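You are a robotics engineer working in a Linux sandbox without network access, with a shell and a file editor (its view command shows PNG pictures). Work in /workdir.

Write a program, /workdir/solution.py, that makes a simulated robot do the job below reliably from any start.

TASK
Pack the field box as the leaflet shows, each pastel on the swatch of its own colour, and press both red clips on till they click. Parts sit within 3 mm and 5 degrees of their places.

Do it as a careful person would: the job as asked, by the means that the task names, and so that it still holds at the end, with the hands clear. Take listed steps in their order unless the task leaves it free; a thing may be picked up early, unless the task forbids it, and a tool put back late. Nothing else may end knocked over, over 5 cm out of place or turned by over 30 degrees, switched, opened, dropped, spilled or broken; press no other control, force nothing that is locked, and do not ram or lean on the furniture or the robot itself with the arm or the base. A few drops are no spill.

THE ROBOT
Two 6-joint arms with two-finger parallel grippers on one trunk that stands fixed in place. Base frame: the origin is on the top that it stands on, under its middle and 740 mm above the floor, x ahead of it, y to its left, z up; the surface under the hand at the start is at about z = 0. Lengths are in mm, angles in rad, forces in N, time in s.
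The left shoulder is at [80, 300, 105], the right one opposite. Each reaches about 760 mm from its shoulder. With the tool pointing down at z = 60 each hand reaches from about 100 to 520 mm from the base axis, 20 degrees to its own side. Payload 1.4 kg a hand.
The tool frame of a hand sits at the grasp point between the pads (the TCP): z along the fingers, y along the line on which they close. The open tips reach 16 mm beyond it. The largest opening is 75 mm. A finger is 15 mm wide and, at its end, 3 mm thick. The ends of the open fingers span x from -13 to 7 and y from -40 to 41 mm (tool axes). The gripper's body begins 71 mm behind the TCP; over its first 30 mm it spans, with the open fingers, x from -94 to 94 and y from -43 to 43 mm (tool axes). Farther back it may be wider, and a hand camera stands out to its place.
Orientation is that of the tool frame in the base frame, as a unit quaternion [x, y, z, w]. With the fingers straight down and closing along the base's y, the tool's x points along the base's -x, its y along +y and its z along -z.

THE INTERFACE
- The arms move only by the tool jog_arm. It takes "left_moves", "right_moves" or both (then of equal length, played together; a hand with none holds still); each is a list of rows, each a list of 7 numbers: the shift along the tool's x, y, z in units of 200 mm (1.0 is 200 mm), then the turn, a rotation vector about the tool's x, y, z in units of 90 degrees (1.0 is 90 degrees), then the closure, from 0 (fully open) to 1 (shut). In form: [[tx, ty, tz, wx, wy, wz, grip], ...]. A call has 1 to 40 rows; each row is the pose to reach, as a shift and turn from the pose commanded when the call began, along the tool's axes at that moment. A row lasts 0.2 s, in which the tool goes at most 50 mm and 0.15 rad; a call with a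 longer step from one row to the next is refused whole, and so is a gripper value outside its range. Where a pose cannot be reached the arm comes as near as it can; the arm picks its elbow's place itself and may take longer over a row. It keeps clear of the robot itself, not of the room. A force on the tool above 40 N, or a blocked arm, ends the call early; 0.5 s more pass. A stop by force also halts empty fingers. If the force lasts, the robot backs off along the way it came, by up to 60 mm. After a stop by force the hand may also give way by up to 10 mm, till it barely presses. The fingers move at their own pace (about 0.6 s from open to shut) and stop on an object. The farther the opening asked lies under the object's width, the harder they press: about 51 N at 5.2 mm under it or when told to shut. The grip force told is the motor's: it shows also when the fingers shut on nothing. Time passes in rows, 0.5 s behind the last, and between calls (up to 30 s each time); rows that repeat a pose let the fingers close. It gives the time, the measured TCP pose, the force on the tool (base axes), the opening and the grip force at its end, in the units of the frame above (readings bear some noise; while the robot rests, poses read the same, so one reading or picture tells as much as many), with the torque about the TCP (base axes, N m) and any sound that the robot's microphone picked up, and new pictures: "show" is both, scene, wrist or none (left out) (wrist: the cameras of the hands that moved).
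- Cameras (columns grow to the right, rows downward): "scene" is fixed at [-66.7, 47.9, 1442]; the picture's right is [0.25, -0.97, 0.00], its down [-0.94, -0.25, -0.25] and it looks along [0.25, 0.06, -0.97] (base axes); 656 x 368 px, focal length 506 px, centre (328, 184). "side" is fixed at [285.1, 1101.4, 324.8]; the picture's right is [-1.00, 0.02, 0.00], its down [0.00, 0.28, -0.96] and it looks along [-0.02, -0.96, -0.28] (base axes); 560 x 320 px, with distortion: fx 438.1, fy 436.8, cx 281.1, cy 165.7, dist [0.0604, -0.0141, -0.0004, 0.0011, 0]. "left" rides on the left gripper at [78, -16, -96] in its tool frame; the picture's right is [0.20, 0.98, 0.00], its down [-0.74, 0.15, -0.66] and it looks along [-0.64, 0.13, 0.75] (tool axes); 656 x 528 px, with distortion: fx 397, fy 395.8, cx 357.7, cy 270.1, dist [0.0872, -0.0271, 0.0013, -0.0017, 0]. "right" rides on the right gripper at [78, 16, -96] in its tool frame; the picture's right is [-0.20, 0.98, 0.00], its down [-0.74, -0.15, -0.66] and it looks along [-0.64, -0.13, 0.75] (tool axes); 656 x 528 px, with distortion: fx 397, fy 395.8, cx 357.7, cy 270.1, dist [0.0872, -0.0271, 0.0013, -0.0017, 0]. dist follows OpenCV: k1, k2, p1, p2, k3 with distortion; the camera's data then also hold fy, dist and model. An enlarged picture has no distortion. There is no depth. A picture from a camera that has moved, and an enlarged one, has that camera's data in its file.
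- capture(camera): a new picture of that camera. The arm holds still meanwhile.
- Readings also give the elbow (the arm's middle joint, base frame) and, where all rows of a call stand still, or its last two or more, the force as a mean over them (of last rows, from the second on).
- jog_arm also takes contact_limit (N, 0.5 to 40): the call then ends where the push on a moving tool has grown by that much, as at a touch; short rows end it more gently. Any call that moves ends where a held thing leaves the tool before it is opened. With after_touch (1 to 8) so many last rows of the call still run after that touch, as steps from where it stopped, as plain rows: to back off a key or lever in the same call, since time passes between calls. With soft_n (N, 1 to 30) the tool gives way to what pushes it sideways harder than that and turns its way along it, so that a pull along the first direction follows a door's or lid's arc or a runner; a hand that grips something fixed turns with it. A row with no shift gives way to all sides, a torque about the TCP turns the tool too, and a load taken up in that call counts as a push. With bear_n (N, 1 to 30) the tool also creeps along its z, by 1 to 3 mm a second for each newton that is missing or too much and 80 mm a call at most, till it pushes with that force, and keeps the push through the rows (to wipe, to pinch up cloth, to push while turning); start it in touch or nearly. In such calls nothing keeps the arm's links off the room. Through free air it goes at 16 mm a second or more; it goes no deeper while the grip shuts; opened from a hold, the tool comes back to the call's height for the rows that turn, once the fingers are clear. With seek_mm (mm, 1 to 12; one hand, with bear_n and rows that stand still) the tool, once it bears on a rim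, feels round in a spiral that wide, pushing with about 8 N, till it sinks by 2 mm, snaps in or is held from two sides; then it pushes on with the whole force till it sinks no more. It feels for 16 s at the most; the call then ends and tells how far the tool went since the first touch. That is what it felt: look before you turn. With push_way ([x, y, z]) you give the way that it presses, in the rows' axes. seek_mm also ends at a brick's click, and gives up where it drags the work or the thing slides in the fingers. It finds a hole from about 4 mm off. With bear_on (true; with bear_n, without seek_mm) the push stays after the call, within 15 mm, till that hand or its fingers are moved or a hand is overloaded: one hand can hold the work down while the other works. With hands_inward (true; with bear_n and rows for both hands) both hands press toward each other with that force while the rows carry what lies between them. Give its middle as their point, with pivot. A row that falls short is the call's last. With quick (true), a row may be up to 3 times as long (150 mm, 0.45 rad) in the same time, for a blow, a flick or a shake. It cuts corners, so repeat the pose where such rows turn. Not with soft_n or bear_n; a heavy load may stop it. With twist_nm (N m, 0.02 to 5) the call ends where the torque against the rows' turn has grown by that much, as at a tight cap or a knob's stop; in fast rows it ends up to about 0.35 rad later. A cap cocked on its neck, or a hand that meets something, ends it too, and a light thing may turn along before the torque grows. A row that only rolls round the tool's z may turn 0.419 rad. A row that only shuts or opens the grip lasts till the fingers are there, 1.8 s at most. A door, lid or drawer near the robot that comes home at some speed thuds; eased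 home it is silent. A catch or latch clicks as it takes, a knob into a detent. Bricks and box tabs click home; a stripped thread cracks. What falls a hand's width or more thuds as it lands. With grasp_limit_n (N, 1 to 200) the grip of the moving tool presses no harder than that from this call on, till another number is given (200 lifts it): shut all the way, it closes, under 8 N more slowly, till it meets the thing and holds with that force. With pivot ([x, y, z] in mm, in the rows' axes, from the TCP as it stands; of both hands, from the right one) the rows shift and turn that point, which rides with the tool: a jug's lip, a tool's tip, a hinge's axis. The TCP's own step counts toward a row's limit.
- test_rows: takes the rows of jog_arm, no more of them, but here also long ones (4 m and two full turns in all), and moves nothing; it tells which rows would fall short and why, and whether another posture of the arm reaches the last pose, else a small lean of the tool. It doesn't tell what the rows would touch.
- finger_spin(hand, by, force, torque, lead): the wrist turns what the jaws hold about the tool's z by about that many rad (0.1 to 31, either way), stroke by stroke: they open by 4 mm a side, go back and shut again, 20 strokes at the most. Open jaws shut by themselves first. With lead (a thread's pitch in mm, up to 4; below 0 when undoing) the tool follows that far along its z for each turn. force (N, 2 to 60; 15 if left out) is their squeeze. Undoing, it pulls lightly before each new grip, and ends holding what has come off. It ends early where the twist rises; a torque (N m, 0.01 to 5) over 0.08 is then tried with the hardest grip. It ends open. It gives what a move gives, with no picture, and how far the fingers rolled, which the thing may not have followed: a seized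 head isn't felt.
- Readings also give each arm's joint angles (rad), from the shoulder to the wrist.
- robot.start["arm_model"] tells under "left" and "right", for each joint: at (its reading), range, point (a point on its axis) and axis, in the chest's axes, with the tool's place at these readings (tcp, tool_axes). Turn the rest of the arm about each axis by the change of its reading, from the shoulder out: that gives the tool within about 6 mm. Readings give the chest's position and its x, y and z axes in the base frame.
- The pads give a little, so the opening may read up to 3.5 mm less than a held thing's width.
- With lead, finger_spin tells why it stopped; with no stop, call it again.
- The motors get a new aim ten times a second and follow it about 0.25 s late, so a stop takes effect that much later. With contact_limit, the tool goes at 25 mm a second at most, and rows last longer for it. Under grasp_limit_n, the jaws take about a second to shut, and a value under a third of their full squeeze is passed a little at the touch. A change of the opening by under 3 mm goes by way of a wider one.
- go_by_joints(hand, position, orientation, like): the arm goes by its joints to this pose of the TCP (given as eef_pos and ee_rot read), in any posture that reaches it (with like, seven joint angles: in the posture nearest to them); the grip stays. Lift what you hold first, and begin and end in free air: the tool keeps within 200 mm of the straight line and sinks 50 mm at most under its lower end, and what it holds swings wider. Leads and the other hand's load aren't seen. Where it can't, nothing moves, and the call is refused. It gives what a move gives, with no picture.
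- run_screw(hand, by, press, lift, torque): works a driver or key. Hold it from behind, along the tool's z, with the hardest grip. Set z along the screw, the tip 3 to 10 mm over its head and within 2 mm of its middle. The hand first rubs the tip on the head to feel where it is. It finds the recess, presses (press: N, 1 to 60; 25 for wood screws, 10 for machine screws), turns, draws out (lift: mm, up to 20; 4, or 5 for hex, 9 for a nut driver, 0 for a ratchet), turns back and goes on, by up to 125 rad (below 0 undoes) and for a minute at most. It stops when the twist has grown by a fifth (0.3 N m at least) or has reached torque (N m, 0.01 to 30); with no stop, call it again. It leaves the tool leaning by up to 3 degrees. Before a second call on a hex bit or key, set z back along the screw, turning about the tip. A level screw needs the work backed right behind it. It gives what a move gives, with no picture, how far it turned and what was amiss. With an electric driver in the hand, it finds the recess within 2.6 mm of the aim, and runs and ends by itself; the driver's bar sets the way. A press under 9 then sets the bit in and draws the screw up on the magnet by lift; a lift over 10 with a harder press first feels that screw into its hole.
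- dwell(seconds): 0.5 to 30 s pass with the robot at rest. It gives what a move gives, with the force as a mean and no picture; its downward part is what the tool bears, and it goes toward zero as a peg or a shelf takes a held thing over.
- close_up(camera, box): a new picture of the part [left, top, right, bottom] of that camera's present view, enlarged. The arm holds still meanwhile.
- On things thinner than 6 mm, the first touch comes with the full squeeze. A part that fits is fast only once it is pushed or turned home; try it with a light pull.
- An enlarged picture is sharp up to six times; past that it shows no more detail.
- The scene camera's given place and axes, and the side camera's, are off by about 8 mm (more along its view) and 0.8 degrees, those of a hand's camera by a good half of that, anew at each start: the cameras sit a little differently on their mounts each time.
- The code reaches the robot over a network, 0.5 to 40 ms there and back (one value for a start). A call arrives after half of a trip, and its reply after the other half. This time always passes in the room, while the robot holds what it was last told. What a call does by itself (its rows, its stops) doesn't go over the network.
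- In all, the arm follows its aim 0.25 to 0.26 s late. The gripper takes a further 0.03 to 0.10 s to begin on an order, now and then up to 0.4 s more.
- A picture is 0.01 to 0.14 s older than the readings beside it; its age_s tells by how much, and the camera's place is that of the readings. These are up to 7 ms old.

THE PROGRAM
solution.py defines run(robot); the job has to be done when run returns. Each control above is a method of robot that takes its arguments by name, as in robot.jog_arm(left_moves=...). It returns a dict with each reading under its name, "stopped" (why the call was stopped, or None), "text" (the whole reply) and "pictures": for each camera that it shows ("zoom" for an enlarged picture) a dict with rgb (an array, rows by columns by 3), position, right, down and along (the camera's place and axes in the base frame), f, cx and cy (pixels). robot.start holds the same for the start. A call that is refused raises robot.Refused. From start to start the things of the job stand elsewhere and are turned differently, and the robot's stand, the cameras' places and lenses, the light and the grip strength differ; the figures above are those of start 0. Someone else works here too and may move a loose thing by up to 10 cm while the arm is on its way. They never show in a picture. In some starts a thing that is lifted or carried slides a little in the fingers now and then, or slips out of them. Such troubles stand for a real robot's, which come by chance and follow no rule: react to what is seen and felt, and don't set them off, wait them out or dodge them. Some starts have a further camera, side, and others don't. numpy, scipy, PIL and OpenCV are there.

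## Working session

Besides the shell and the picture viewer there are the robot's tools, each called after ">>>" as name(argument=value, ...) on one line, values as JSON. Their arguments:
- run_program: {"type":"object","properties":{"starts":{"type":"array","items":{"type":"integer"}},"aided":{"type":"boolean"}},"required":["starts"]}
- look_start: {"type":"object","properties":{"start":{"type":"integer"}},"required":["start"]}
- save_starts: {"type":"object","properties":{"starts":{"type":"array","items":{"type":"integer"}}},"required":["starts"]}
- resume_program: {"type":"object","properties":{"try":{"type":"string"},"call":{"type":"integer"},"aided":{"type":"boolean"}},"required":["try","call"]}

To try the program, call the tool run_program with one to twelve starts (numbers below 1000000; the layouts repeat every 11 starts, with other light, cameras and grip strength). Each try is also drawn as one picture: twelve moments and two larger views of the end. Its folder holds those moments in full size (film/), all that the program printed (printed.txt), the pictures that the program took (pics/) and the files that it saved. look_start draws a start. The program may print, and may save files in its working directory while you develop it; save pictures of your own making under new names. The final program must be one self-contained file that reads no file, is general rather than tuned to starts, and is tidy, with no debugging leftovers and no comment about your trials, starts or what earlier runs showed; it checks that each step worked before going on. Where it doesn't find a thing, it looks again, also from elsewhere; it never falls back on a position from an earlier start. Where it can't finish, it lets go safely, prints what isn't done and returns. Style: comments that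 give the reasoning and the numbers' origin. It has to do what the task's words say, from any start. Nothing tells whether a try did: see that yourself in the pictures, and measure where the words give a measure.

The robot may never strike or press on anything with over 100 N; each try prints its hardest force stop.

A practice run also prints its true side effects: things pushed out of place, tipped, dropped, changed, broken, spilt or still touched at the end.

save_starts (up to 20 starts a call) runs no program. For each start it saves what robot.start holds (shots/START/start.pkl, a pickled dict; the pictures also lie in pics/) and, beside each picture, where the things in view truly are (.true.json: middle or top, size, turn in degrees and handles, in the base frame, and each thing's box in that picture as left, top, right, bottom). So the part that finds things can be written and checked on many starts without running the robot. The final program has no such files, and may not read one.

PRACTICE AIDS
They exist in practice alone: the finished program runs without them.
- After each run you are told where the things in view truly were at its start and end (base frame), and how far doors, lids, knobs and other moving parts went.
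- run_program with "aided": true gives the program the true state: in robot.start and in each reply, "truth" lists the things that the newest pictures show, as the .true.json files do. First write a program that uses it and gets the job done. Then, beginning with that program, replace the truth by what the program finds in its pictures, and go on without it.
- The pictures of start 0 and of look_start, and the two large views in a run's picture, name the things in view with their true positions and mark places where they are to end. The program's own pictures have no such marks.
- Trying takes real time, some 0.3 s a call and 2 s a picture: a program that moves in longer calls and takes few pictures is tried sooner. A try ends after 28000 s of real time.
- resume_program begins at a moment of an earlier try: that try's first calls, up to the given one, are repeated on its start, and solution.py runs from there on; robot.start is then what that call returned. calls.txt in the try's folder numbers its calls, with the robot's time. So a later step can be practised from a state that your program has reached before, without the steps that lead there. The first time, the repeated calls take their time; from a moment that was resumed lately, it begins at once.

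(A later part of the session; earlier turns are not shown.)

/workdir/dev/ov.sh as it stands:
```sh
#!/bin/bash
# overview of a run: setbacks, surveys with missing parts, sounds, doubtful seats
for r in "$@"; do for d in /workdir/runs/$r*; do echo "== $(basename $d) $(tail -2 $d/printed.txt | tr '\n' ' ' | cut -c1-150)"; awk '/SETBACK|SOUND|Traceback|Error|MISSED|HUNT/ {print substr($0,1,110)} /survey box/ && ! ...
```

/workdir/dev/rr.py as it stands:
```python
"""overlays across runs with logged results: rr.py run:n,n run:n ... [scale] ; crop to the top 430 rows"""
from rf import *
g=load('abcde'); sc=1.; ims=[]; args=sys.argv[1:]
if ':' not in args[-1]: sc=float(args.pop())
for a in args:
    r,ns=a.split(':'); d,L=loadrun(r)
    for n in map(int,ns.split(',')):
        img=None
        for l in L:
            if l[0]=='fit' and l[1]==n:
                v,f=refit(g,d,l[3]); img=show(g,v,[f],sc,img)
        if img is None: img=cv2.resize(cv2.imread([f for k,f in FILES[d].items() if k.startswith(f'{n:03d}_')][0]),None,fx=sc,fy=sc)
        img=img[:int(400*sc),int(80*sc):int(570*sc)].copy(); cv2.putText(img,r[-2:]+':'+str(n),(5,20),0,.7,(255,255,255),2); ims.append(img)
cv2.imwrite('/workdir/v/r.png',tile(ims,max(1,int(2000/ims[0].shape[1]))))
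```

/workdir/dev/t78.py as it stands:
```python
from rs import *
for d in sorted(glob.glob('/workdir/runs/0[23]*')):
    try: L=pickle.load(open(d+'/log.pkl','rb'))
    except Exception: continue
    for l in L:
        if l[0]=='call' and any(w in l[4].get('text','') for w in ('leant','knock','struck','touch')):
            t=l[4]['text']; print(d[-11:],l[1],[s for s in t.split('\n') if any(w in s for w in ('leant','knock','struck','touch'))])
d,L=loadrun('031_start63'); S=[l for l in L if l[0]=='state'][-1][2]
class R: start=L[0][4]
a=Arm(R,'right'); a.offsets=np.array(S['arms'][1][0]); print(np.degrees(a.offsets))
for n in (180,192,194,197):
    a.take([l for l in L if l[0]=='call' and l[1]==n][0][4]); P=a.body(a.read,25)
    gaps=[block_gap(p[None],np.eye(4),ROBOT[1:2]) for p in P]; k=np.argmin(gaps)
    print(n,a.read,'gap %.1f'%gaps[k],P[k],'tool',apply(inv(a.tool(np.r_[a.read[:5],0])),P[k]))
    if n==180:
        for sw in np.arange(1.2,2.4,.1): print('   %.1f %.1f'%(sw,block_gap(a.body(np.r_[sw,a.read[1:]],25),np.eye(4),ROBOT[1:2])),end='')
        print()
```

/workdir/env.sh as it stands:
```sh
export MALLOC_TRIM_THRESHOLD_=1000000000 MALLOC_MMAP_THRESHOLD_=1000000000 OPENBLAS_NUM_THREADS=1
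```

>>> run_program(starts=[75,76,77,78,79,80,81,82,83,84,86,90])

```text
start 75: the program ran to its end; ended at 1170 s after 429 calls; force stops 0; side effects: none; picture: runs/034_start75/film.png
truly, at the start (base frame, mm): field box middle [297.0, 200.0, 28.0], turned -90.0 degrees; chunky pastel middle [393.0, -10.0, 17.0], turned 156.0 degrees; chunky pastel middle [485.0, 157.0, 17.0], turned -164.0 degrees; chunky pastel middle [145.0, 190.0, 9.0], turned -58.0 degrees; chunky pastel middle [126.0, -85.0, 9.0], turned 172.0 degrees; chunky pastel middle [521.0, -156.0, 14.0], turned 166.0 degrees; chunky pastel middle [450.0, -38.0, 17.0], turned 92.0 degrees; chunky pastel middle [307.0, -35.0, 17.0], turned 9.0 degrees; chunky pastel middle [563.0, -89.0, 9.0], turned -37.0 degrees; chunky pastel middle [105.0, 73.0, 9.0], turned 75.0 degrees; chunky pastel middle [450.0, -198.0, 17.0], turned -113.0 degrees; chunky pastel middle [479.0, 59.0, 17.0], turned -58.0 degrees; chunky pastel middle [166.0, -28.0, 9.0], turned 144.0 degrees; foam-lined cover middle [189.0, 494.0, 21.0], turned -56.0 degrees; foam-lined cover middle [355.0, 450.0, 22.0], turned 0.0 degrees; foam-lined cover middle [463.0, 450.0, 22.0], turned 0.0 degrees
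truly, at the end (base frame, mm): field box middle [297.0, 200.0, 28.0], turned -90.0 degrees; chunky pastel middle [314.0, 292.0, 29.0], turned -90.0 degrees; chunky pastel middle [280.0, 291.0, 28.0], turned -90.0 degrees; chunky pastel middle [347.0, 200.0, 29.0], turned 90.0 degrees; chunky pastel middle [314.0, 200.0, 29.0], turned 90.0 degrees; chunky pastel middle [280.0, 199.0, 29.0], turned 89.0 degrees; chunky pastel middle [247.0, 199.0, 29.0], turned -91.0 degrees; chunky pastel middle [314.0, 108.0, 29.0], turned -90.0 degrees; chunky pastel middle [281.0, 107.0, 29.0], turned -90.0 degrees; foam-lined cover middle [296.0, 291.0, 51.0], turned 90.0 degrees; foam-lined cover middle [297.0, 200.0, 51.0], turned 90.0 degrees; foam-lined cover middle [296.0, 107.0, 51.0], turned -90.0 degrees; divider middle [296.0, 246.0, 32.0], turned -90.0 degrees; divider middle [296.0, 154.0, 32.0], turned 90.0 degrees; spring clip middle [297.0, 154.0, 49.0], turned 90.0 degrees; spring clip middle [297.0, 246.0, 49.0], turned 90.0 degrees
Setback: the right arm was stopped: stopped in row 16 (right hand): the held thing left the tool; the commanded pose is now the measured one
Setback: the red pastel is not where it was
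All is packed, and both clips have clicked.
calls 429 real 1292 cpu 144

start 76: the program ran to its end; ended at 1060 s after 399 calls; force stops 0; side effects: none; picture: runs/034_start76/film.png
truly, at the start (base frame, mm): field box middle [297.0, 200.0, 28.0], turned -90.0 degrees; chunky pastel middle [494.0, 220.0, 17.0], turned -172.0 degrees; chunky pastel middle [454.0, -55.0, 17.0], turned -43.0 degrees; chunky pastel middle [485.0, 151.0, 17.0], turned -133.0 degrees; chunky pastel middle [477.0, 57.0, 17.0], turned -131.0 degrees; chunky pastel middle [227.0, -7.0, 17.0], turned 85.0 degrees; chunky pastel middle [381.0, -88.0, 17.0], turned 41.0 degrees; chunky pastel middle [467.0, -168.0, 17.0], turned -170.0 degrees; chunky pastel middle [108.0, 2.0, 9.0], turned 85.0 degrees; chunky pastel middle [136.0, 102.0, 9.0], turned 64.0 degrees; chunky pastel middle [346.0, -29.0, 17.0], turned 13.0 degrees; chunky pastel middle [138.0, -64.0, 9.0], turned 23.0 degrees; chunky pastel middle [177.0, -126.0, 13.0], turned -139.0 degrees; foam-lined cover middle [172.0, 488.0, 20.0], turned 90.0 degrees; foam-lined cover middle [355.0, 450.0, 22.0], turned 0.0 degrees; foam-lined cover middle [463.0, 450.0, 22.0], turned 0.0 degrees
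truly, at the end (base frame, mm): field box middle [297.0, 200.0, 28.0], turned -90.0 degrees; chunky pastel middle [347.0, 291.0, 29.0], turned -91.0 degrees; chunky pastel middle [314.0, 291.0, 29.0], turned -91.0 degrees; chunky pastel middle [280.0, 291.0, 29.0], turned -91.0 degrees; chunky pastel middle [247.0, 291.0, 29.0], turned -91.0 degrees; chunky pastel middle [347.0, 200.0, 29.0], turned -90.0 degrees; chunky pastel middle [314.0, 199.0, 29.0], turned 89.0 degrees; chunky pastel middle [280.0, 199.0, 29.0], turned -91.0 degrees; chunky pastel middle [248.0, 199.0, 29.0], turned 89.0 degrees; chunky pastel middle [347.0, 108.0, 29.0], turned 90.0 degrees; chunky pastel middle [314.0, 108.0, 29.0], turned -90.0 degrees; chunky pastel middle [280.0, 107.0, 29.0], turned 90.0 degrees; chunky pastel middle [248.0, 108.0, 29.0], turned 89.0 degrees; foam-lined cover middle [297.0, 291.0, 51.0], turned 90.0 degrees; foam-lined cover middle [296.0, 201.0, 51.0], turned 90.0 degrees; foam-lined cover middle [297.0, 108.0, 51.0], turned -90.0 degrees
All is packed, and both clips have clicked.
calls 399 real 1182 cpu 117

start 77: the program ran to its end; ended at 1149 s after 412 calls; force stops 0; side effects: none; picture: runs/034_start77/film.png
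truly, at the start (base frame, mm): field box middle [297.0, 200.0, 28.0], turned -90.0 degrees; chunky pastel middle [101.0, 142.0, 9.0], turned -115.0 degrees; chunky pastel middle [529.0, -118.0, 13.0], turned -141.0 degrees; chunky pastel middle [68.0, -122.0, 9.0], turned -10.0 degrees; chunky pastel middle [438.0, -190.0, 17.0], turned 169.0 degrees; chunky pastel middle [343.0, 14.0, 17.0], turned 66.0 degrees; chunky pastel middle [348.0, -70.0, 17.0], turned 179.0 degrees; chunky pastel middle [462.0, -120.0, 17.0], turned -45.0 degrees; chunky pastel middle [260.0, -95.0, 17.0], turned 122.0 degrees; chunky pastel middle [454.0, -13.0, 17.0], turned -41.0 degrees; chunky pastel middle [133.0, 61.0, 9.0], turned 129.0 degrees; chunky pastel middle [491.0, 101.0, 17.0], turned -64.0 degrees; chunky pastel middle [153.0, -61.0, 9.0], turned -86.0 degrees; foam-lined cover middle [183.0, 495.0, 21.0], turned -44.0 degrees; foam-lined cover middle [355.0, 450.0, 22.0], turned 0.0 degrees; foam-lined cover middle [463.0, 450.0, 22.0], turned 0.0 degrees
truly, at the end (base frame, mm): field box middle [297.0, 200.0, 28.0], turned -90.0 degrees; chunky pastel middle [314.0, 291.0, 29.0], turned -90.0 degrees; chunky pastel middle [281.0, 292.0, 29.0], turned -90.0 degrees; chunky pastel middle [248.0, 291.0, 29.0], turned 89.0 degrees; chunky pastel middle [347.0, 199.0, 29.0], turned 89.0 degrees; chunky pastel middle [314.0, 199.0, 29.0], turned 90.0 degrees; chunky pastel middle [280.0, 199.0, 29.0], turned 90.0 degrees; chunky pastel middle [248.0, 199.0, 29.0], turned 89.0 degrees; chunky pastel middle [347.0, 107.0, 29.0], turned -91.0 degrees; chunky pastel middle [314.0, 107.0, 29.0], turned 89.0 degrees; chunky pastel middle [280.0, 107.0, 29.0], turned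 -91.0 degrees; chunky pastel middle [248.0, 107.0, 29.0], turned -90.0 degrees; foam-lined cover middle [297.0, 107.0, 51.0], turned -90.0 degrees; foam-lined cover middle [298.0, 292.0, 51.0], turned 90.0 degrees; foam-lined cover middle [297.0, 200.0, 51.0], turned 90.0 degrees; divider middle [297.0, 246.0, 32.0], turned 90.0 degrees
Setback: the blue pastel is not where it was
All is packed, and both clips have clicked.
calls 412 real 1238 cpu 127

start 78: the program ran to its end; ended at 1093 s after 403 calls; force stops 0; side effects: none; picture: runs/034_start78/film.png
truly, at the start (base frame, mm): field box middle [297.0, 200.0, 28.0], turned -90.0 degrees; chunky pastel middle [116.0, 53.0, 9.0], turned 161.0 degrees; chunky pastel middle [655.0, -69.0, 9.0], turned -120.0 degrees; chunky pastel middle [313.0, -8.0, 17.0], turned -93.0 degrees; chunky pastel middle [494.0, 24.0, 17.0], turned 133.0 degrees; chunky pastel middle [475.0, 120.0, 17.0], turned 69.0 degrees; chunky pastel middle [369.0, 22.0, 17.0], turned -6.0 degrees; chunky pastel middle [168.0, -40.0, 9.0], turned -97.0 degrees; chunky pastel middle [177.0, 167.0, 9.0], turned 105.0 degrees; chunky pastel middle [266.0, -1.0, 17.0], turned 64.0 degrees; chunky pastel middle [239.0, -77.0, 17.0], turned -81.0 degrees; chunky pastel middle [576.0, -61.0, 9.0], turned -17.0 degrees; chunky pastel middle [194.0, -145.0, 16.0], turned -146.0 degrees; foam-lined cover middle [177.0, 455.0, 20.0], turned -131.0 degrees; foam-lined cover middle [355.0, 450.0, 22.0], turned 0.0 degrees; foam-lined cover middle [463.0, 450.0, 22.0], turned 0.0 degrees
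truly, at the end (base frame, mm): field box middle [297.0, 200.0, 28.0], turned -90.0 degrees; chunky pastel middle [347.0, 291.0, 29.0], turned 90.0 degrees; chunky pastel middle [280.0, 291.0, 29.0], turned -90.0 degrees; chunky pastel middle [248.0, 292.0, 29.0], turned 90.0 degrees; chunky pastel middle [346.0, 199.0, 29.0], turned 90.0 degrees; chunky pastel middle [313.0, 199.0, 29.0], turned -91.0 degrees; chunky pastel middle [281.0, 200.0, 29.0], turned -91.0 degrees; chunky pastel middle [248.0, 199.0, 29.0], turned 89.0 degrees; chunky pastel middle [347.0, 107.0, 29.0], turned 89.0 degrees; chunky pastel middle [313.0, 107.0, 29.0], turned -91.0 degrees; chunky pastel middle [281.0, 108.0, 29.0], turned 90.0 degrees; chunky pastel middle [248.0, 109.0, 29.0], turned 89.0 degrees; foam-lined cover middle [297.0, 107.0, 51.0], turned 90.0 degrees; foam-lined cover middle [298.0, 292.0, 51.0], turned 90.0 degrees; foam-lined cover middle [298.0, 199.0, 51.0], turned -90.0 degrees; divider middle [298.0, 154.0, 32.0], turned -90.0 degrees
Setback: the left arm was stopped: out of reach
All is packed, and both clips have clicked.
calls 403 real 1204 cpu 128

start 79: the program ran to its end; ended at 1301 s after 456 calls; force stops 0; side effects: none; picture: runs/034_start79/film.png
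truly, at the start (base frame, mm): field box middle [239.0, 104.0, 33.0], turned 176.0 degrees; chunky pastel middle [400.0, 111.0, 17.0], turned -94.0 degrees; chunky pastel middle [457.0, -8.0, 17.0], turned -90.0 degrees; chunky pastel middle [553.0, -50.0, 9.0], turned -180.0 degrees; chunky pastel middle [179.0, -132.0, 9.0], turned 79.0 degrees; chunky pastel middle [491.0, 199.0, 17.0], turned -57.0 degrees; chunky pastel middle [330.0, -9.0, 17.0], turned 80.0 degrees; chunky pastel middle [500.0, 36.0, 17.0], turned 105.0 degrees; chunky pastel middle [488.0, -176.0, 17.0], turned 143.0 degrees; chunky pastel middle [256.0, -13.0, 17.0], turned 48.0 degrees; chunky pastel middle [377.0, -72.0, 17.0], turned -169.0 degrees; chunky pastel middle [288.0, -95.0, 17.0], turned -67.0 degrees; chunky pastel middle [473.0, -102.0, 17.0], turned -150.0 degrees; foam-lined cover middle [332.0, 281.0, 22.0], turned 90.0 degrees; foam-lined cover middle [355.0, 450.0, 22.0], turned 0.0 degrees; foam-lined cover middle [463.0, 450.0, 22.0], turned 0.0 degrees
truly, at the end (base frame, mm): field box middle [237.0, 99.0, 27.0], turned 173.0 degrees; chunky pastel middle [323.0, 39.0, 28.0], turned -7.0 degrees; chunky pastel middle [327.0, 73.0, 28.0], turned 172.0 degrees; chunky pastel middle [335.0, 138.0, 28.0], turned 173.0 degrees; chunky pastel middle [232.0, 50.0, 27.0], turned -7.0 degrees; chunky pastel middle [236.0, 83.0, 27.0], turned -5.0 degrees; chunky pastel middle [239.0, 116.0, 27.0], turned -7.0 degrees; chunky pastel middle [244.0, 147.0, 27.0], turned 174.0 degrees; chunky pastel middle [140.0, 60.0, 26.0], turned 173.0 degrees; chunky pastel middle [144.0, 94.0, 26.0], turned 172.0 degrees; chunky pastel middle [147.0, 127.0, 26.0], turned 173.0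 degrees; chunky pastel middle [151.0, 160.0, 26.0], turned 174.0 degrees; foam-lined cover middle [328.0, 88.0, 51.0], turned -7.0 degrees; foam-lined cover middle [237.0, 100.0, 50.0], turned -7.0 degrees; foam-lined cover middle [145.0, 111.0, 48.0], turned -7.0 degrees; divider middle [283.0, 95.0, 31.0], turned -7.0 degrees
Setback: the teal pastel is not where it was
All is packed, and both clips have clicked.
calls 456 real 1382 cpu 162

start 80: the program ran to its end; ended at 1090 s after 399 calls; force stops 0; side effects: none; picture: runs/034_start80/film.png
truly, at the start (base frame, mm): field box middle [297.0, 200.0, 28.0], turned -90.0 degrees; chunky pastel middle [350.0, -90.0, 17.0], turned 35.0 degrees; chunky pastel middle [177.0, 10.0, 8.0], turned 88.0 degrees; chunky pastel middle [93.0, 147.0, 9.0], turned -78.0 degrees; chunky pastel middle [435.0, -156.0, 17.0], turned -3.0 degrees; chunky pastel middle [348.0, 19.0, 17.0], turned 150.0 degrees; chunky pastel middle [442.0, -100.0, 17.0], turned -100.0 degrees; chunky pastel middle [481.0, 84.0, 17.0], turned -148.0 degrees; chunky pastel middle [319.0, -142.0, 17.0], turned 1.0 degrees; chunky pastel middle [510.0, -28.0, 17.0], turned -96.0 degrees; chunky pastel middle [148.0, 163.0, 9.0], turned 77.0 degrees; chunky pastel middle [451.0, -8.0, 17.0], turned 94.0 degrees; chunky pastel middle [183.0, -86.0, 14.0], turned -154.0 degrees; foam-lined cover middle [176.0, 476.0, 20.0], turned 13.0 degrees; foam-lined cover middle [355.0, 450.0, 22.0], turned 0.0 degrees; foam-lined cover middle [463.0, 450.0, 22.0], turned 0.0 degrees
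truly, at the end (base frame, mm): field box middle [297.0, 200.0, 28.0], turned -90.0 degrees; chunky pastel middle [347.0, 291.0, 29.0], turned 90.0 degrees; chunky pastel middle [314.0, 291.0, 28.0], turned 89.0 degrees; chunky pastel middle [281.0, 292.0, 29.0], turned -90.0 degrees; chunky pastel middle [247.0, 291.0, 29.0], turned -91.0 degrees; chunky pastel middle [347.0, 199.0, 29.0], turned 89.0 degrees; chunky pastel middle [314.0, 199.0, 29.0], turned -89.0 degrees; chunky pastel middle [280.0, 200.0, 29.0], turned 90.0 degrees; chunky pastel middle [246.0, 200.0, 29.0], turned -90.0 degrees; chunky pastel middle [346.0, 109.0, 29.0], turned 90.0 degrees; chunky pastel middle [314.0, 108.0, 29.0], turned 90.0 degrees; chunky pastel middle [279.0, 107.0, 29.0], turned 90.0 degrees; chunky pastel middle [247.0, 107.0, 29.0], turned -90.0 degrees; foam-lined cover middle [297.0, 292.0, 51.0], turned 90.0 degrees; foam-lined cover middle [296.0, 201.0, 51.0], turned 90.0 degrees; foam-lined cover middle [297.0, 107.0, 51.0], turned -90.0 degrees
All is packed, and both clips have clicked.
calls 399 real 1234 cpu 122

start 81: the program ran to its end; ended at 1090 s after 401 calls; force stops 0; side effects: none; picture: runs/034_start81/film.png
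truly, at the start (base frame, mm): field box middle [297.0, 200.0, 28.0], turned -90.0 degrees; chunky pastel middle [240.0, -107.0, 17.0], turned -164.0 degrees; chunky pastel middle [409.0, 252.0, 17.0], turned -92.0 degrees; chunky pastel middle [114.0, 131.0, 9.0], turned -18.0 degrees; chunky pastel middle [150.0, -80.0, 9.0], turned -65.0 degrees; chunky pastel middle [332.0, -85.0, 17.0], turned -157.0 degrees; chunky pastel middle [603.0, -93.0, 9.0], turned 68.0 degrees; chunky pastel middle [457.0, -1.0, 17.0], turned -25.0 degrees; chunky pastel middle [69.0, -139.0, 9.0], turned -128.0 degrees; chunky pastel middle [248.0, 24.0, 17.0], turned -159.0 degrees; chunky pastel middle [87.0, 51.0, 9.0], turned 150.0 degrees; chunky pastel middle [491.0, 257.0, 17.0], turned 154.0 degrees; chunky pastel middle [450.0, -220.0, 13.0], turned -135.0 degrees; foam-lined cover middle [247.0, 450.0, 22.0], turned 0.0 degrees; foam-lined cover middle [355.0, 450.0, 22.0], turned 0.0 degrees; foam-lined cover middle [463.0, 450.0, 22.0], turned 0.0 degrees
truly, at the end (base frame, mm): field box middle [297.0, 200.0, 28.0], turned -90.0 degrees; chunky pastel middle [346.0, 291.0, 29.0], turned -90.0 degrees; chunky pastel middle [248.0, 292.0, 29.0], turned -91.0 degrees; chunky pastel middle [346.0, 199.0, 29.0], turned -89.0 degrees; chunky pastel middle [314.0, 200.0, 29.0], turned 90.0 degrees; chunky pastel middle [280.0, 199.0, 29.0], turned -91.0 degrees; chunky pastel middle [247.0, 199.0, 29.0], turned -90.0 degrees; chunky pastel middle [346.0, 108.0, 29.0], turned -91.0 degrees; chunky pastel middle [280.0, 107.0, 29.0], turned 91.0 degrees; chunky pastel middle [248.0, 108.0, 29.0], turned -90.0 degrees; foam-lined cover middle [297.0, 200.0, 51.0], turned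 90.0 degrees; foam-lined cover middle [296.0, 292.0, 51.0], turned 90.0 degrees; foam-lined cover middle [296.0, 108.0, 51.0], turned -91.0 degrees; divider middle [297.0, 246.0, 32.0], turned -90.0 degrees; divider middle [297.0, 154.0, 32.0], turned 90.0 degrees; spring clip middle [297.0, 246.0, 49.0], turned 90.0 degrees
All is packed, and both clips have clicked.
calls 401 real 1180 cpu 114

start 82: the program ran to its end; ended at 1118 s after 419 calls; force stops 0; side effects: none; picture: runs/034_start82/film.png
truly, at the start (base frame, mm): field box middle [297.0, 200.0, 28.0], turned -90.0 degrees; chunky pastel middle [43.0, 119.0, 9.0], turned 89.0 degrees; chunky pastel middle [457.0, -8.0, 17.0], turned -90.0 degrees; chunky pastel middle [342.0, -90.0, 17.0], turned -48.0 degrees; chunky pastel middle [90.0, -114.0, 9.0], turned 127.0 degrees; chunky pastel middle [605.0, -55.0, 9.0], turned 9.0 degrees; chunky pastel middle [280.0, -31.0, 17.0], turned -51.0 degrees; chunky pastel middle [201.0, -13.0, 17.0], turned -24.0 degrees; chunky pastel middle [445.0, -178.0, 17.0], turned 52.0 degrees; chunky pastel middle [529.0, -101.0, 13.0], turned 176.0 degrees; chunky pastel middle [488.0, 72.0, 17.0], turned 76.0 degrees; chunky pastel middle [468.0, 148.0, 17.0], turned 96.0 degrees; chunky pastel middle [110.0, 154.0, 9.0], turned 129.0 degrees; foam-lined cover middle [162.0, 469.0, 20.0], turned -61.0 degrees; foam-lined cover middle [355.0, 450.0, 22.0], turned 0.0 degrees; foam-lined cover middle [463.0, 450.0, 22.0], turned 0.0 degrees
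truly, at the end (base frame, mm): field box middle [297.0, 200.0, 28.0], turned -90.0 degrees; chunky pastel middle [347.0, 291.0, 29.0], turned 89.0 degrees; chunky pastel middle [314.0, 291.0, 29.0], turned -91.0 degrees; chunky pastel middle [280.0, 291.0, 29.0], turned -90.0 degrees; chunky pastel middle [346.0, 200.0, 29.0], turned -91.0 degrees; chunky pastel middle [313.0, 200.0, 29.0], turned -91.0 degrees; chunky pastel middle [281.0, 200.0, 29.0], turned -91.0 degrees; chunky pastel middle [248.0, 200.0, 29.0], turned -90.0 degrees; chunky pastel middle [346.0, 107.0, 29.0], turned 89.0 degrees; chunky pastel middle [314.0, 109.0, 29.0], turned -90.0 degrees; chunky pastel middle [280.0, 107.0, 29.0], turned 90.0 degrees; chunky pastel middle [248.0, 109.0, 29.0], turned 90.0 degrees; foam-lined cover middle [297.0, 292.0, 51.0], turned 90.0 degrees; foam-lined cover middle [297.0, 200.0, 51.0], turned 90.0 degrees; foam-lined cover middle [296.0, 107.0, 51.0], turned -90.0 degrees; divider middle [298.0, 246.0, 32.0], turned 90.0 degrees
Setback: the yellow pastel is not where it was
All is packed, and both clips have clicked.
calls 419 real 1255 cpu 128

start 83: the program ran to its end; ended at 1160 s after 422 calls; force stops 0; side effects: none; picture: runs/034_start83/film.png
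truly, at the start (base frame, mm): field box middle [297.0, 200.0, 28.0], turned -90.0 degrees; chunky pastel middle [383.0, 10.0, 17.0], turned -139.0 degrees; chunky pastel middle [494.0, -4.0, 17.0], turned -84.0 degrees; chunky pastel middle [620.0, -113.0, 9.0], turned -81.0 degrees; chunky pastel middle [452.0, -198.0, 17.0], turned -108.0 degrees; chunky pastel middle [281.0, -14.0, 17.0], turned -109.0 degrees; chunky pastel middle [375.0, -100.0, 17.0], turned 78.0 degrees; chunky pastel middle [281.0, -114.0, 17.0], turned 54.0 degrees; chunky pastel middle [157.0, 106.0, 9.0], turned -122.0 degrees; chunky pastel middle [478.0, 77.0, 17.0], turned -133.0 degrees; chunky pastel middle [126.0, 2.0, 9.0], turned 27.0 degrees; chunky pastel middle [110.0, -128.0, 9.0], turned -143.0 degrees; chunky pastel middle [221.0, -9.0, 17.0], turned 26.0 degrees; foam-lined cover middle [190.0, 473.0, 21.0], turned -78.0 degrees; foam-lined cover middle [355.0, 450.0, 22.0], turned 0.0 degrees; foam-lined cover middle [463.0, 450.0, 22.0], turned 0.0 degrees
truly, at the end (base frame, mm): field box middle [297.0, 200.0, 28.0], turned -90.0 degrees; chunky pastel middle [314.0, 291.0, 29.0], turned -91.0 degrees; chunky pastel middle [280.0, 291.0, 29.0], turned -90.0 degrees; chunky pastel middle [280.0, 199.0, 29.0], turned 88.0 degrees; chunky pastel middle [313.0, 107.0, 29.0], turned -90.0 degrees; chunky pastel middle [247.0, 107.0, 29.0], turned 91.0 degrees; foam-lined cover middle [298.0, 107.0, 51.0], turned 90.0 degrees; foam-lined cover middle [296.0, 293.0, 51.0], turned 90.0 degrees; foam-lined cover middle [298.0, 200.0, 51.0], turned 90.0 degrees; divider middle [297.0, 246.0, 32.0], turned -90.0 degrees; divider middle [296.0, 153.0, 32.0], turned 90.0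 degrees; spring clip middle [297.0, 246.0, 49.0], turned 90.0 degrees; spring clip middle [297.0, 154.0, 49.0], turned -90.0 degrees; purple duster middle [353.0, -568.0, 19.0]; red duster middle [119.0, -503.0, 14.0]; orange duster middle [299.0, -339.0, 16.0]
All is packed, and both clips have clicked.
calls 422 real 1281 cpu 131

start 84: the program ran to its end; ended at 1120 s after 424 calls; force stops 0; side effects: none; picture: runs/034_start84/film.png
truly, at the start (base frame, mm): field box middle [297.0, 200.0, 28.0], turned -90.0 degrees; chunky pastel middle [291.0, -2.0, 17.0], turned -23.0 degrees; chunky pastel middle [477.0, 9.0, 17.0], turned -90.0 degrees; chunky pastel middle [495.0, 98.0, 17.0], turned 145.0 degrees; chunky pastel middle [110.0, 73.0, 9.0], turned -106.0 degrees; chunky pastel middle [572.0, -89.0, 9.0], turned 114.0 degrees; chunky pastel middle [401.0, -53.0, 17.0], turned 67.0 degrees; chunky pastel middle [318.0, -74.0, 17.0], turned -35.0 degrees; chunky pastel middle [484.0, 159.0, 17.0], turned -156.0 degrees; chunky pastel middle [244.0, -135.0, 17.0], turned -46.0 degrees; chunky pastel middle [95.0, -6.0, 9.0], turned -22.0 degrees; chunky pastel middle [488.0, -161.0, 17.0], turned -92.0 degrees; chunky pastel middle [118.0, 168.0, 9.0], turned -63.0 degrees; foam-lined cover middle [168.0, 454.0, 19.0], turned 14.0 degrees; foam-lined cover middle [355.0, 450.0, 22.0], turned 0.0 degrees; foam-lined cover middle [463.0, 450.0, 22.0], turned 0.0 degrees
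truly, at the end (base frame, mm): field box middle [297.0, 200.0, 28.0], turned -90.0 degrees; chunky pastel middle [347.0, 291.0, 29.0], turned -90.0 degrees; chunky pastel middle [314.0, 291.0, 29.0], turned -91.0 degrees; chunky pastel middle [281.0, 291.0, 29.0], turned 89.0 degrees; chunky pastel middle [347.0, 200.0, 29.0], turned 89.0 degrees; chunky pastel middle [279.0, 199.0, 29.0], turned -90.0 degrees; chunky pastel middle [314.0, 109.0, 29.0], turned -90.0 degrees; chunky pastel middle [281.0, 108.0, 29.0], turned 90.0 degrees; chunky pastel middle [248.0, 109.0, 29.0], turned -90.0 degrees; foam-lined cover middle [296.0, 200.0, 51.0], turned 90.0 degrees; foam-lined cover middle [296.0, 291.0, 51.0], turned 89.0 degrees; foam-lined cover middle [297.0, 107.0, 51.0], turned -90.0 degrees; divider middle [296.0, 246.0, 32.0], turned 90.0 degrees; divider middle [298.0, 154.0, 32.0], turned 90.0 degrees; spring clip middle [297.0, 246.0, 49.0], turned 90.0 degrees; spring clip middle [297.0, 154.0, 49.0], turned 90.0 degrees
Setback: the pink pastel is not where it was
All is packed, and both clips have clicked.
calls 424 real 1224 cpu 127

start 86: the program ran to its end; ended at 1094 s after 401 calls; force stops 0; side effects: none; picture: runs/034_start86/film.png
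truly, at the start (base frame, mm): field box middle [297.0, 200.0, 28.0], turned -90.0 degrees; chunky pastel middle [393.0, -10.0, 17.0], turned 156.0 degrees; chunky pastel middle [485.0, 157.0, 17.0], turned -164.0 degrees; chunky pastel middle [145.0, 190.0, 9.0], turned -58.0 degrees; chunky pastel middle [126.0, -85.0, 9.0], turned 172.0 degrees; chunky pastel middle [521.0, -156.0, 14.0], turned 166.0 degrees; chunky pastel middle [450.0, -38.0, 17.0], turned 92.0 degrees; chunky pastel middle [307.0, -35.0, 17.0], turned 9.0 degrees; chunky pastel middle [563.0, -89.0, 9.0], turned -37.0 degrees; chunky pastel middle [105.0, 73.0, 9.0], turned 75.0 degrees; chunky pastel middle [450.0, -198.0, 17.0], turned -113.0 degrees; chunky pastel middle [479.0, 59.0, 17.0], turned -58.0 degrees; chunky pastel middle [166.0, -28.0, 9.0], turned 144.0 degrees; foam-lined cover middle [189.0, 494.0, 21.0], turned -56.0 degrees; foam-lined cover middle [355.0, 450.0, 22.0], turned 0.0 degrees; foam-lined cover middle [463.0, 450.0, 22.0], turned 0.0 degrees
truly, at the end (base frame, mm): field box middle [297.0, 200.0, 28.0], turned -90.0 degrees; chunky pastel middle [346.0, 293.0, 29.0], turned -90.0 degrees; chunky pastel middle [315.0, 291.0, 29.0], turned -90.0 degrees; chunky pastel middle [281.0, 293.0, 29.0], turned -91.0 degrees; chunky pastel middle [248.0, 292.0, 29.0], turned 90.0 degrees; chunky pastel middle [348.0, 200.0, 29.0], turned 89.0 degrees; chunky pastel middle [315.0, 199.0, 29.0], turned 90.0 degrees; chunky pastel middle [281.0, 199.0, 29.0], turned 90.0 degrees; chunky pastel middle [248.0, 200.0, 29.0], turned -91.0 degrees; chunky pastel middle [346.0, 107.0, 29.0], turned 90.0 degrees; chunky pastel middle [315.0, 109.0, 29.0], turned -90.0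 degrees; chunky pastel middle [280.0, 107.0, 29.0], turned -91.0 degrees; chunky pastel middle [248.0, 108.0, 29.0], turned 89.0 degrees; foam-lined cover middle [298.0, 201.0, 51.0], turned 90.0 degrees; foam-lined cover middle [298.0, 293.0, 51.0], turned 90.0 degrees; foam-lined cover middle [298.0, 108.0, 51.0], turned -90.0 degrees
All is packed, and both clips have clicked.
calls 401 real 1211 cpu 124

start 90: the program ran to its end; ended at 1499 s after 546 calls; force stops 0; side effects: none; picture: runs/034_start90/film.png
truly, at the start (base frame, mm): field box middle [239.0, 104.0, 33.0], turned 176.0 degrees; chunky pastel middle [400.0, 111.0, 17.0], turned -94.0 degrees; chunky pastel middle [457.0, -8.0, 17.0], turned -90.0 degrees; chunky pastel middle [553.0, -50.0, 9.0], turned -180.0 degrees; chunky pastel middle [179.0, -132.0, 9.0], turned 79.0 degrees; chunky pastel middle [491.0, 199.0, 17.0], turned -57.0 degrees; chunky pastel middle [330.0, -9.0, 17.0], turned 80.0 degrees; chunky pastel middle [500.0, 36.0, 17.0], turned 105.0 degrees; chunky pastel middle [488.0, -176.0, 17.0], turned 143.0 degrees; chunky pastel middle [256.0, -13.0, 17.0], turned 48.0 degrees; chunky pastel middle [377.0, -72.0, 17.0], turned -169.0 degrees; chunky pastel middle [288.0, -95.0, 17.0], turned -67.0 degrees; chunky pastel middle [473.0, -102.0, 17.0], turned -150.0 degrees; foam-lined cover middle [332.0, 281.0, 22.0], turned 90.0 degrees; foam-lined cover middle [355.0, 450.0, 22.0], turned 0.0 degrees; foam-lined cover middle [463.0, 450.0, 22.0], turned 0.0 degrees
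truly, at the end (base frame, mm): field box middle [236.0, 97.0, 27.0], turned 172.0 degrees; chunky pastel middle [325.0, 69.0, 28.0], turned 172.0 degrees; chunky pastel middle [329.0, 100.0, 28.0], turned 172.0 degrees; chunky pastel middle [333.0, 133.0, 28.0], turned 171.0 degrees; chunky pastel middle [228.0, 48.0, 27.0], turned -8.0 degrees; chunky pastel middle [232.0, 81.0, 27.0], turned -8.0 degrees; chunky pastel middle [239.0, 114.0, 27.0], turned 171.0 degrees; chunky pastel middle [138.0, 60.0, 26.0], turned 172.0 degrees; chunky pastel middle [143.0, 93.0, 26.0], turned -9.0 degrees; chunky pastel middle [148.0, 127.0, 26.0], turned 172.0 degrees; chunky pastel middle [152.0, 159.0, 26.0], turned 172.0 degrees; foam-lined cover middle [235.0, 96.0, 50.0], turned -8.0 degrees; foam-lined cover middle [326.0, 84.0, 51.0], turned -8.0 degrees; foam-lined cover middle [144.0, 109.0, 48.0], turned -8.0 degrees; divider middle [281.0, 90.0, 31.0], turned 172.0 degrees; divider middle [190.0, 103.0, 29.0], turned 172.0 degrees
Setback: the fingers missed the divider 2
Setback: the fingers missed the yellow pastel
Setback: the fingers missed the yellow pastel
Setback: the grey pastel is not where it was
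All is packed, and both clips have clicked.
calls 546 real 1557 cpu 208
```

```bash
cd /workdir/dev; . ../env.sh; ./ov.sh 034 | grep -v "^==.*All is" | grep -v "not where" | cut -c1-90 | awk '{printf "%s; ", $0} END {print ""}'; python3 t78.py 2>&1 | grep "^034"; grep -n "offsets" ../runs/034_start90/trace.txt | tail -1; grep "fingers missed" -B11 ../runs/034_start90/trace.txt | sed 's/ sd (.*//' | cut -c1-150
```

```text
[90] SETBACK the right arm was stopped: stopped in row 16 (right hand): the held thing lef; [114] survey box [303.1 196.9   7.5] -90.3 missing ['red pastel']; [114] HUNT red pastel; [116] HUNT found [280.  82.  30.] [-2. -0.  2.]; [230] MISSED black pastel 1.0 9.2; [246] MISSED brown pastel 4.0 8.8; [157] SETBACK the left arm was stopped: out of reach; [320] SEATED brown pastel 2.1; [407] SEATED cover 3 2.0; [214] MISSED black pastel 1.1 6.3; [216] MISSED black pastel 1.9 5.3; [218] MISSED black pastel 1.4 5.7; [221] MISSED green pastel 3.3 7.5; [193] MISSED teal pastel 1.0 5.1; [196] MISSED teal pastel 1.7 5.3; [198] MISSED teal pastel 3.0 7.4; [397] SOUND pop; [273] MISSED grey pastel 3.0 8.9; [243] SEATED brown pastel 2.3; [107] SETBACK the fingers missed the divider 2; [168] MISSED red pastel 5.0 5.6; [171] MISSED red pastel 5.2 6.1; [174] MISSED red pastel 2.8 8.4; [225] SETBACK the fingers missed the yellow pastel; [246] SETBACK the fingers missed the yellow pastel; [356] MISSED green pastel 2.8 8.5; [358] MISSED green pastel 3.2 8.6; 
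32:[27] offsets [-1.   1.4  0.5 -0.4  1.4 -0.1] [ 0.1  1.5  0.3  0.7 -1.2  0.9] box [234.  101.6   7.1] [ -4.1   3.4 174.9]
[101]   fit inspect<insert sup 1.00 n116 d (-0.6 -0.0 1.0 | -0.0 -0.1 -0.1)
[101]   fit inspect<insert sup 1.00 n116 d (-0.7 0.0 1.2 | -0.1 -0.2 -0.1)
[101] SEATED divider 1 0.9
[101] PACK divider 2
[102] CHOOSE divider 2 left at [430. 111.   8.] side 0 pitch 0 cost 0.0 open 20 room 4.4
[103] l approach<pick n25 at [428. 135.  87.] err (0.2 0.2 -0.1 | 0.1 -0.2 0.1) F [ 0. -1. -0.] w20.2 t287
[103]   fit sight<approach sup 0.89 n93 d (-2.2 1.7 1.9 | -0.6 -0.1 0.3)
[104] l close_in<pick n9 at [430. 137.  65.] err (-0.0 -0.6 1.2 | -0.0 0.0 -0.0) F [-1. -0. -1.] w20.2 t290
[104]   fit sight<close_in sup 0.72 n92 d (-1.4 0.0 1.8 | 0.2 0.0 0.7)
[105] l close_in<pick n12 at [429. 138.  44.] err (-0.0 -0.5 1.1 | -0.0 0.2 -0.0) F [-0.  0.  0.] w20.2 t293
[107] l grip 30 at [430. 138.  44.] w0.1 f31
[107] SETBACK the fingers missed the divider 2
--
[217]   fit inspect<insert sup 0.96 n50 d (-0.6 -0.9 0.3 | -1.6 -1.0 0.5)
[217] SEATED orange pastel 0.8
[217] PACK yellow pastel
[219] r rest<make_way n27 at [ 236. -552.  162.] err (0.5 -0.1 0.4 | -0.4 -0.1 -0.0) F [ 1. -1.  1.] w74.7 t620
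[220] CHOOSE yellow pastel left at [392. 110.   8.] side 90 pitch 0 cost 5.0 open 70 room 2.8
[221] l approach<pick n26 at [391. 111.  86.] err (0.4 0.8 0.0 | 0.0 0.2 0.1) F [-0. -0. -0.] w72.1 t626
[221]   fit sight<approach sup 0.91 n23 d (0.9 -1.9 -0.1 | 0.0 -0.2 0.3)
[222] l close_in<pick n10 at [388. 109.  47.] err (-0.4 0.1 -0.2 | -0.1 -0.2 -0.0) F [ 0. -0. -1.] w71.9 t629
[222]   fit sight<close_in sup 0.77 n25 d (-1.2 3.4 1.7 | -0.2 -1.5 1.7)
[223] l close_in<pick n11 at [393. 110.  33.] err (0.7 -0.7 0.1 | -0.1 0.2 0.2) F [ 2. -0.  0.] w70.3 t632
[225] l grip 15 at [392. 111.  32.] w0.1 f28
[225] SETBACK the fingers missed the yellow pastel
--
[230] l rise<let_go n4 at [392. 110.  83.] err (0.2 -0.9 -3.0 | 0.2 0.5 0.1) F [-3.  1. -0.] w8.0 t642
[232] l rest<survey n34 at [-148.  535.  161.] err (-1.7 1.1 -0.3 | -0.1 0.2 0.0) F [-1.  1.  2.] w8.0 t650
[239] survey box [229.7  95.3   1.1] 171.7 missing []
[239] PACK yellow pastel
[240] CHOOSE yellow pastel left at [392. 108.   8.] side 90 pitch 0 cost 5.0 open 70 room 3.3
[242] l approach<pick n41 at [392. 108.  87.] err (1.1 0.1 1.1 | -0.1 -0.4 -0.4) F [-0.  1. -1.] w69.9 t672
[242]   fit sight<approach sup 0.88 n24 d (0.9 -1.1 -0.2 | 0.0 -0.3 0.4)
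[243] l close_in<pick n10 at [389. 108.  45.] err (-0.8 0.1 -2.3 | 0.1 0.1 0.3) F [ 0. -1. -0.] w69.9 t674
[243]   fit sight<close_in sup 0.84 n24 d (-0.9 3.0 1.6 | -0.2 -1.3 1.7)
[244] l close_in<pick n11 at [393. 109.  33.] err (0.0 0.2 -0.1 | 0.0 0.3 -0.0) F [ 1.  0. -1.] w69.9 t677
[246] l grip 15 at [392. 109.  33.] w0.0 f19
[246] SETBACK the fingers missed the yellow pastel
```

```bash
cd /workdir/dev; . ../env.sh; T=../runs/034_start90/trace.txt; grep -E "survey box|CHOOSE (divider|yellow)|grip (15|30)" $T | sed 's/missing.*//' | cut -c1-110 | head -44; for s in 033_start68 034_start79 031_start46 031_start57; do echo $s; grep -E "offsets" ../runs/$s/trace.txt | tail -1;  grep "survey box" ../runs/$s/trace.txt | tail -1 | cut -c1-60; grep "grip 30" ../runs/$s/trace.txt | head -2; done; python3 rr.py 034_start90:103,104,221,222 >/dev/null
```

```text
[13] survey box [223.1  92.9   4.1] -4.5 
[38] survey box [234.3 101.8   6.8] 174.9 
[45] l grip 15 at [325.  -4.  30.] w16.0 f15
[61] survey box [228.5  96.8   7.2] 171.7 
[68] l grip 15 at [249. -17.  27.] w16.2 f16
[84] survey box [228.5  96.8   7.2] 171.6 
[85] CHOOSE divider 1 left at [431. 286.   7.] side 180 pitch 0 cost 0.0 open 20 room 4.4
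[91] l grip 30 at [435. 259.  34.] w5.2 f31
[102] CHOOSE divider 2 left at [430. 111.   8.] side 0 pitch 0 cost 0.0 open 20 room 4.4
[107] l grip 30 at [430. 138.  44.] w0.1 f31
[121] survey box [229.6  95.    1.1] 171.6 
[122] CHOOSE divider 2 left at [430. 111.   8.] side 180 pitch 10 cost 0.7 open 20 room 4.3
[128] l grip 30 at [431.  92.  35.] w5.1 f31
[145] l grip 15 at [ 171. -128.   18.] w16.3 f16
[164] r grip 15 at [533. -52.  17.] w17.0 f12
[190] l grip 15 at [144. -13.  19.] w16.2 f15
[207] r grip 15 at [451. -17.  24.] w16.5 f15
[220] CHOOSE yellow pastel left at [392. 110.   8.] side 90 pitch 0 cost 5.0 open 70 room 2.8
[225] l grip 15 at [392. 111.  32.] w0.1 f28
[239] survey box [229.7  95.3   1.1] 171.7 
[240] CHOOSE yellow pastel left at [392. 108.   8.] side 90 pitch 0 cost 5.0 open 70 room 3.3
[246] l grip 15 at [392. 109.  33.] w0.0 f19
[261] survey box [229.8  95.3   0.7] 171.8 
[262] CHOOSE yellow pastel left at [392. 108.   8.] side 90 pitch 0 cost 5.0 open 70 room 3.4
[268] l grip 15 at [388. 107.  30.] w54.8 f15
[276] CHOOSE yellow pastel right at [280. -35.   8.] side 180 pitch 0 cost 0.0 open 31 room 9.7
[282] r grip 15 at [278. -37.  27.] w16.2 f15
[297] r grip 15 at [ 482. -178.   22.] w16.2 f16
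[317] l grip 15 at [491.  45.  27.] w16.1 f14
[334] r grip 15 at [236. -98.  28.] w16.2 f14
[352] l grip 15 at [486. 198.  23.] w16.1 f16
[373] r grip 15 at [ 464. -107.   22.] w16.2 f15
[389] r grip 15 at [282. -96.  26.] w16.1 f14
[410] survey box [229.8  95.5  -0.3] 171.5 
[419] l grip 15 at [304. -41.  24.] w16.3 f16
[435] l grip 15 at [314. 205.  25.] w16.4 f15
[452] survey box [229.8  95.7   0.1] 171.6 
[459] l grip 30 at [355. 449.  27.] w43.2 f29
[473] l grip 30 at [331. 278.  30.] w43.1 f26
[487] l grip 30 at [461. 447.  25.] w43.3 f28
[505] survey box [229.9  95.1  -0.5] 171.5 
033_start68
[28] offsets [-1.   1.1 -0.5  0.5  2.  -0.1] [-0.1  1.5 -1.   1.8 -1.3  1.6] box [237.  103.1  12.3] [ -5.4   3.2 175.1]
[376] survey box [232.4  96.6   5.7] 171.4 missing []
[66] l grip 30 at [437. 313.  38.] w5.3 f31
[80] l grip 30 at [434. 137.  38.] w5.5 f31
034_start79
[30] offsets [-1.1  1.5 -0.7  0.5  2.  -0. ] [-0.1  1.   0.1  0.9 -1.3  1.4] box [236.9 102.3  11.3] [ -5.2   2.8 175. ]
[414] survey box [233.9  98.3   3.7] 172.9 missing []
[89] l grip 30 at [434. 315.  46.] w4.6 f31
[106] l grip 30 at [433. 141.  43.] w5.2 f31
031_start46
[27] offsets [-1.   1.   0.3 -0.2  2.  -0.5] [-0.   1.3  0.5  0.4 -1.5  1.6] box [237.3 103.2   9.3] [ -5.6   3.1 175. ]
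[411] survey box [233.5  97.    1.8] 172.5 missing []
[86] l grip 30 at [435. 315.  40.] w5.1 f31
[106] l grip 30 at [432. 142.  43.] w5.2 f31
031_start57
[29] offsets [-1.1  1.7 -0.8  0.7  1.9 -0.5] [-0.2  1.1  0.1  0.9 -1.2  1.3] box [236.1 102.3  11.4] [ -4.9   2.6 174.8]
[411] survey box [231.5  96.4   3.7] 171.9 missing []
[93] l grip 30 at [436. 312.  39.] w5.3 f31
[107] l grip 30 at [434. 135.  38.] w5.1 f30
```

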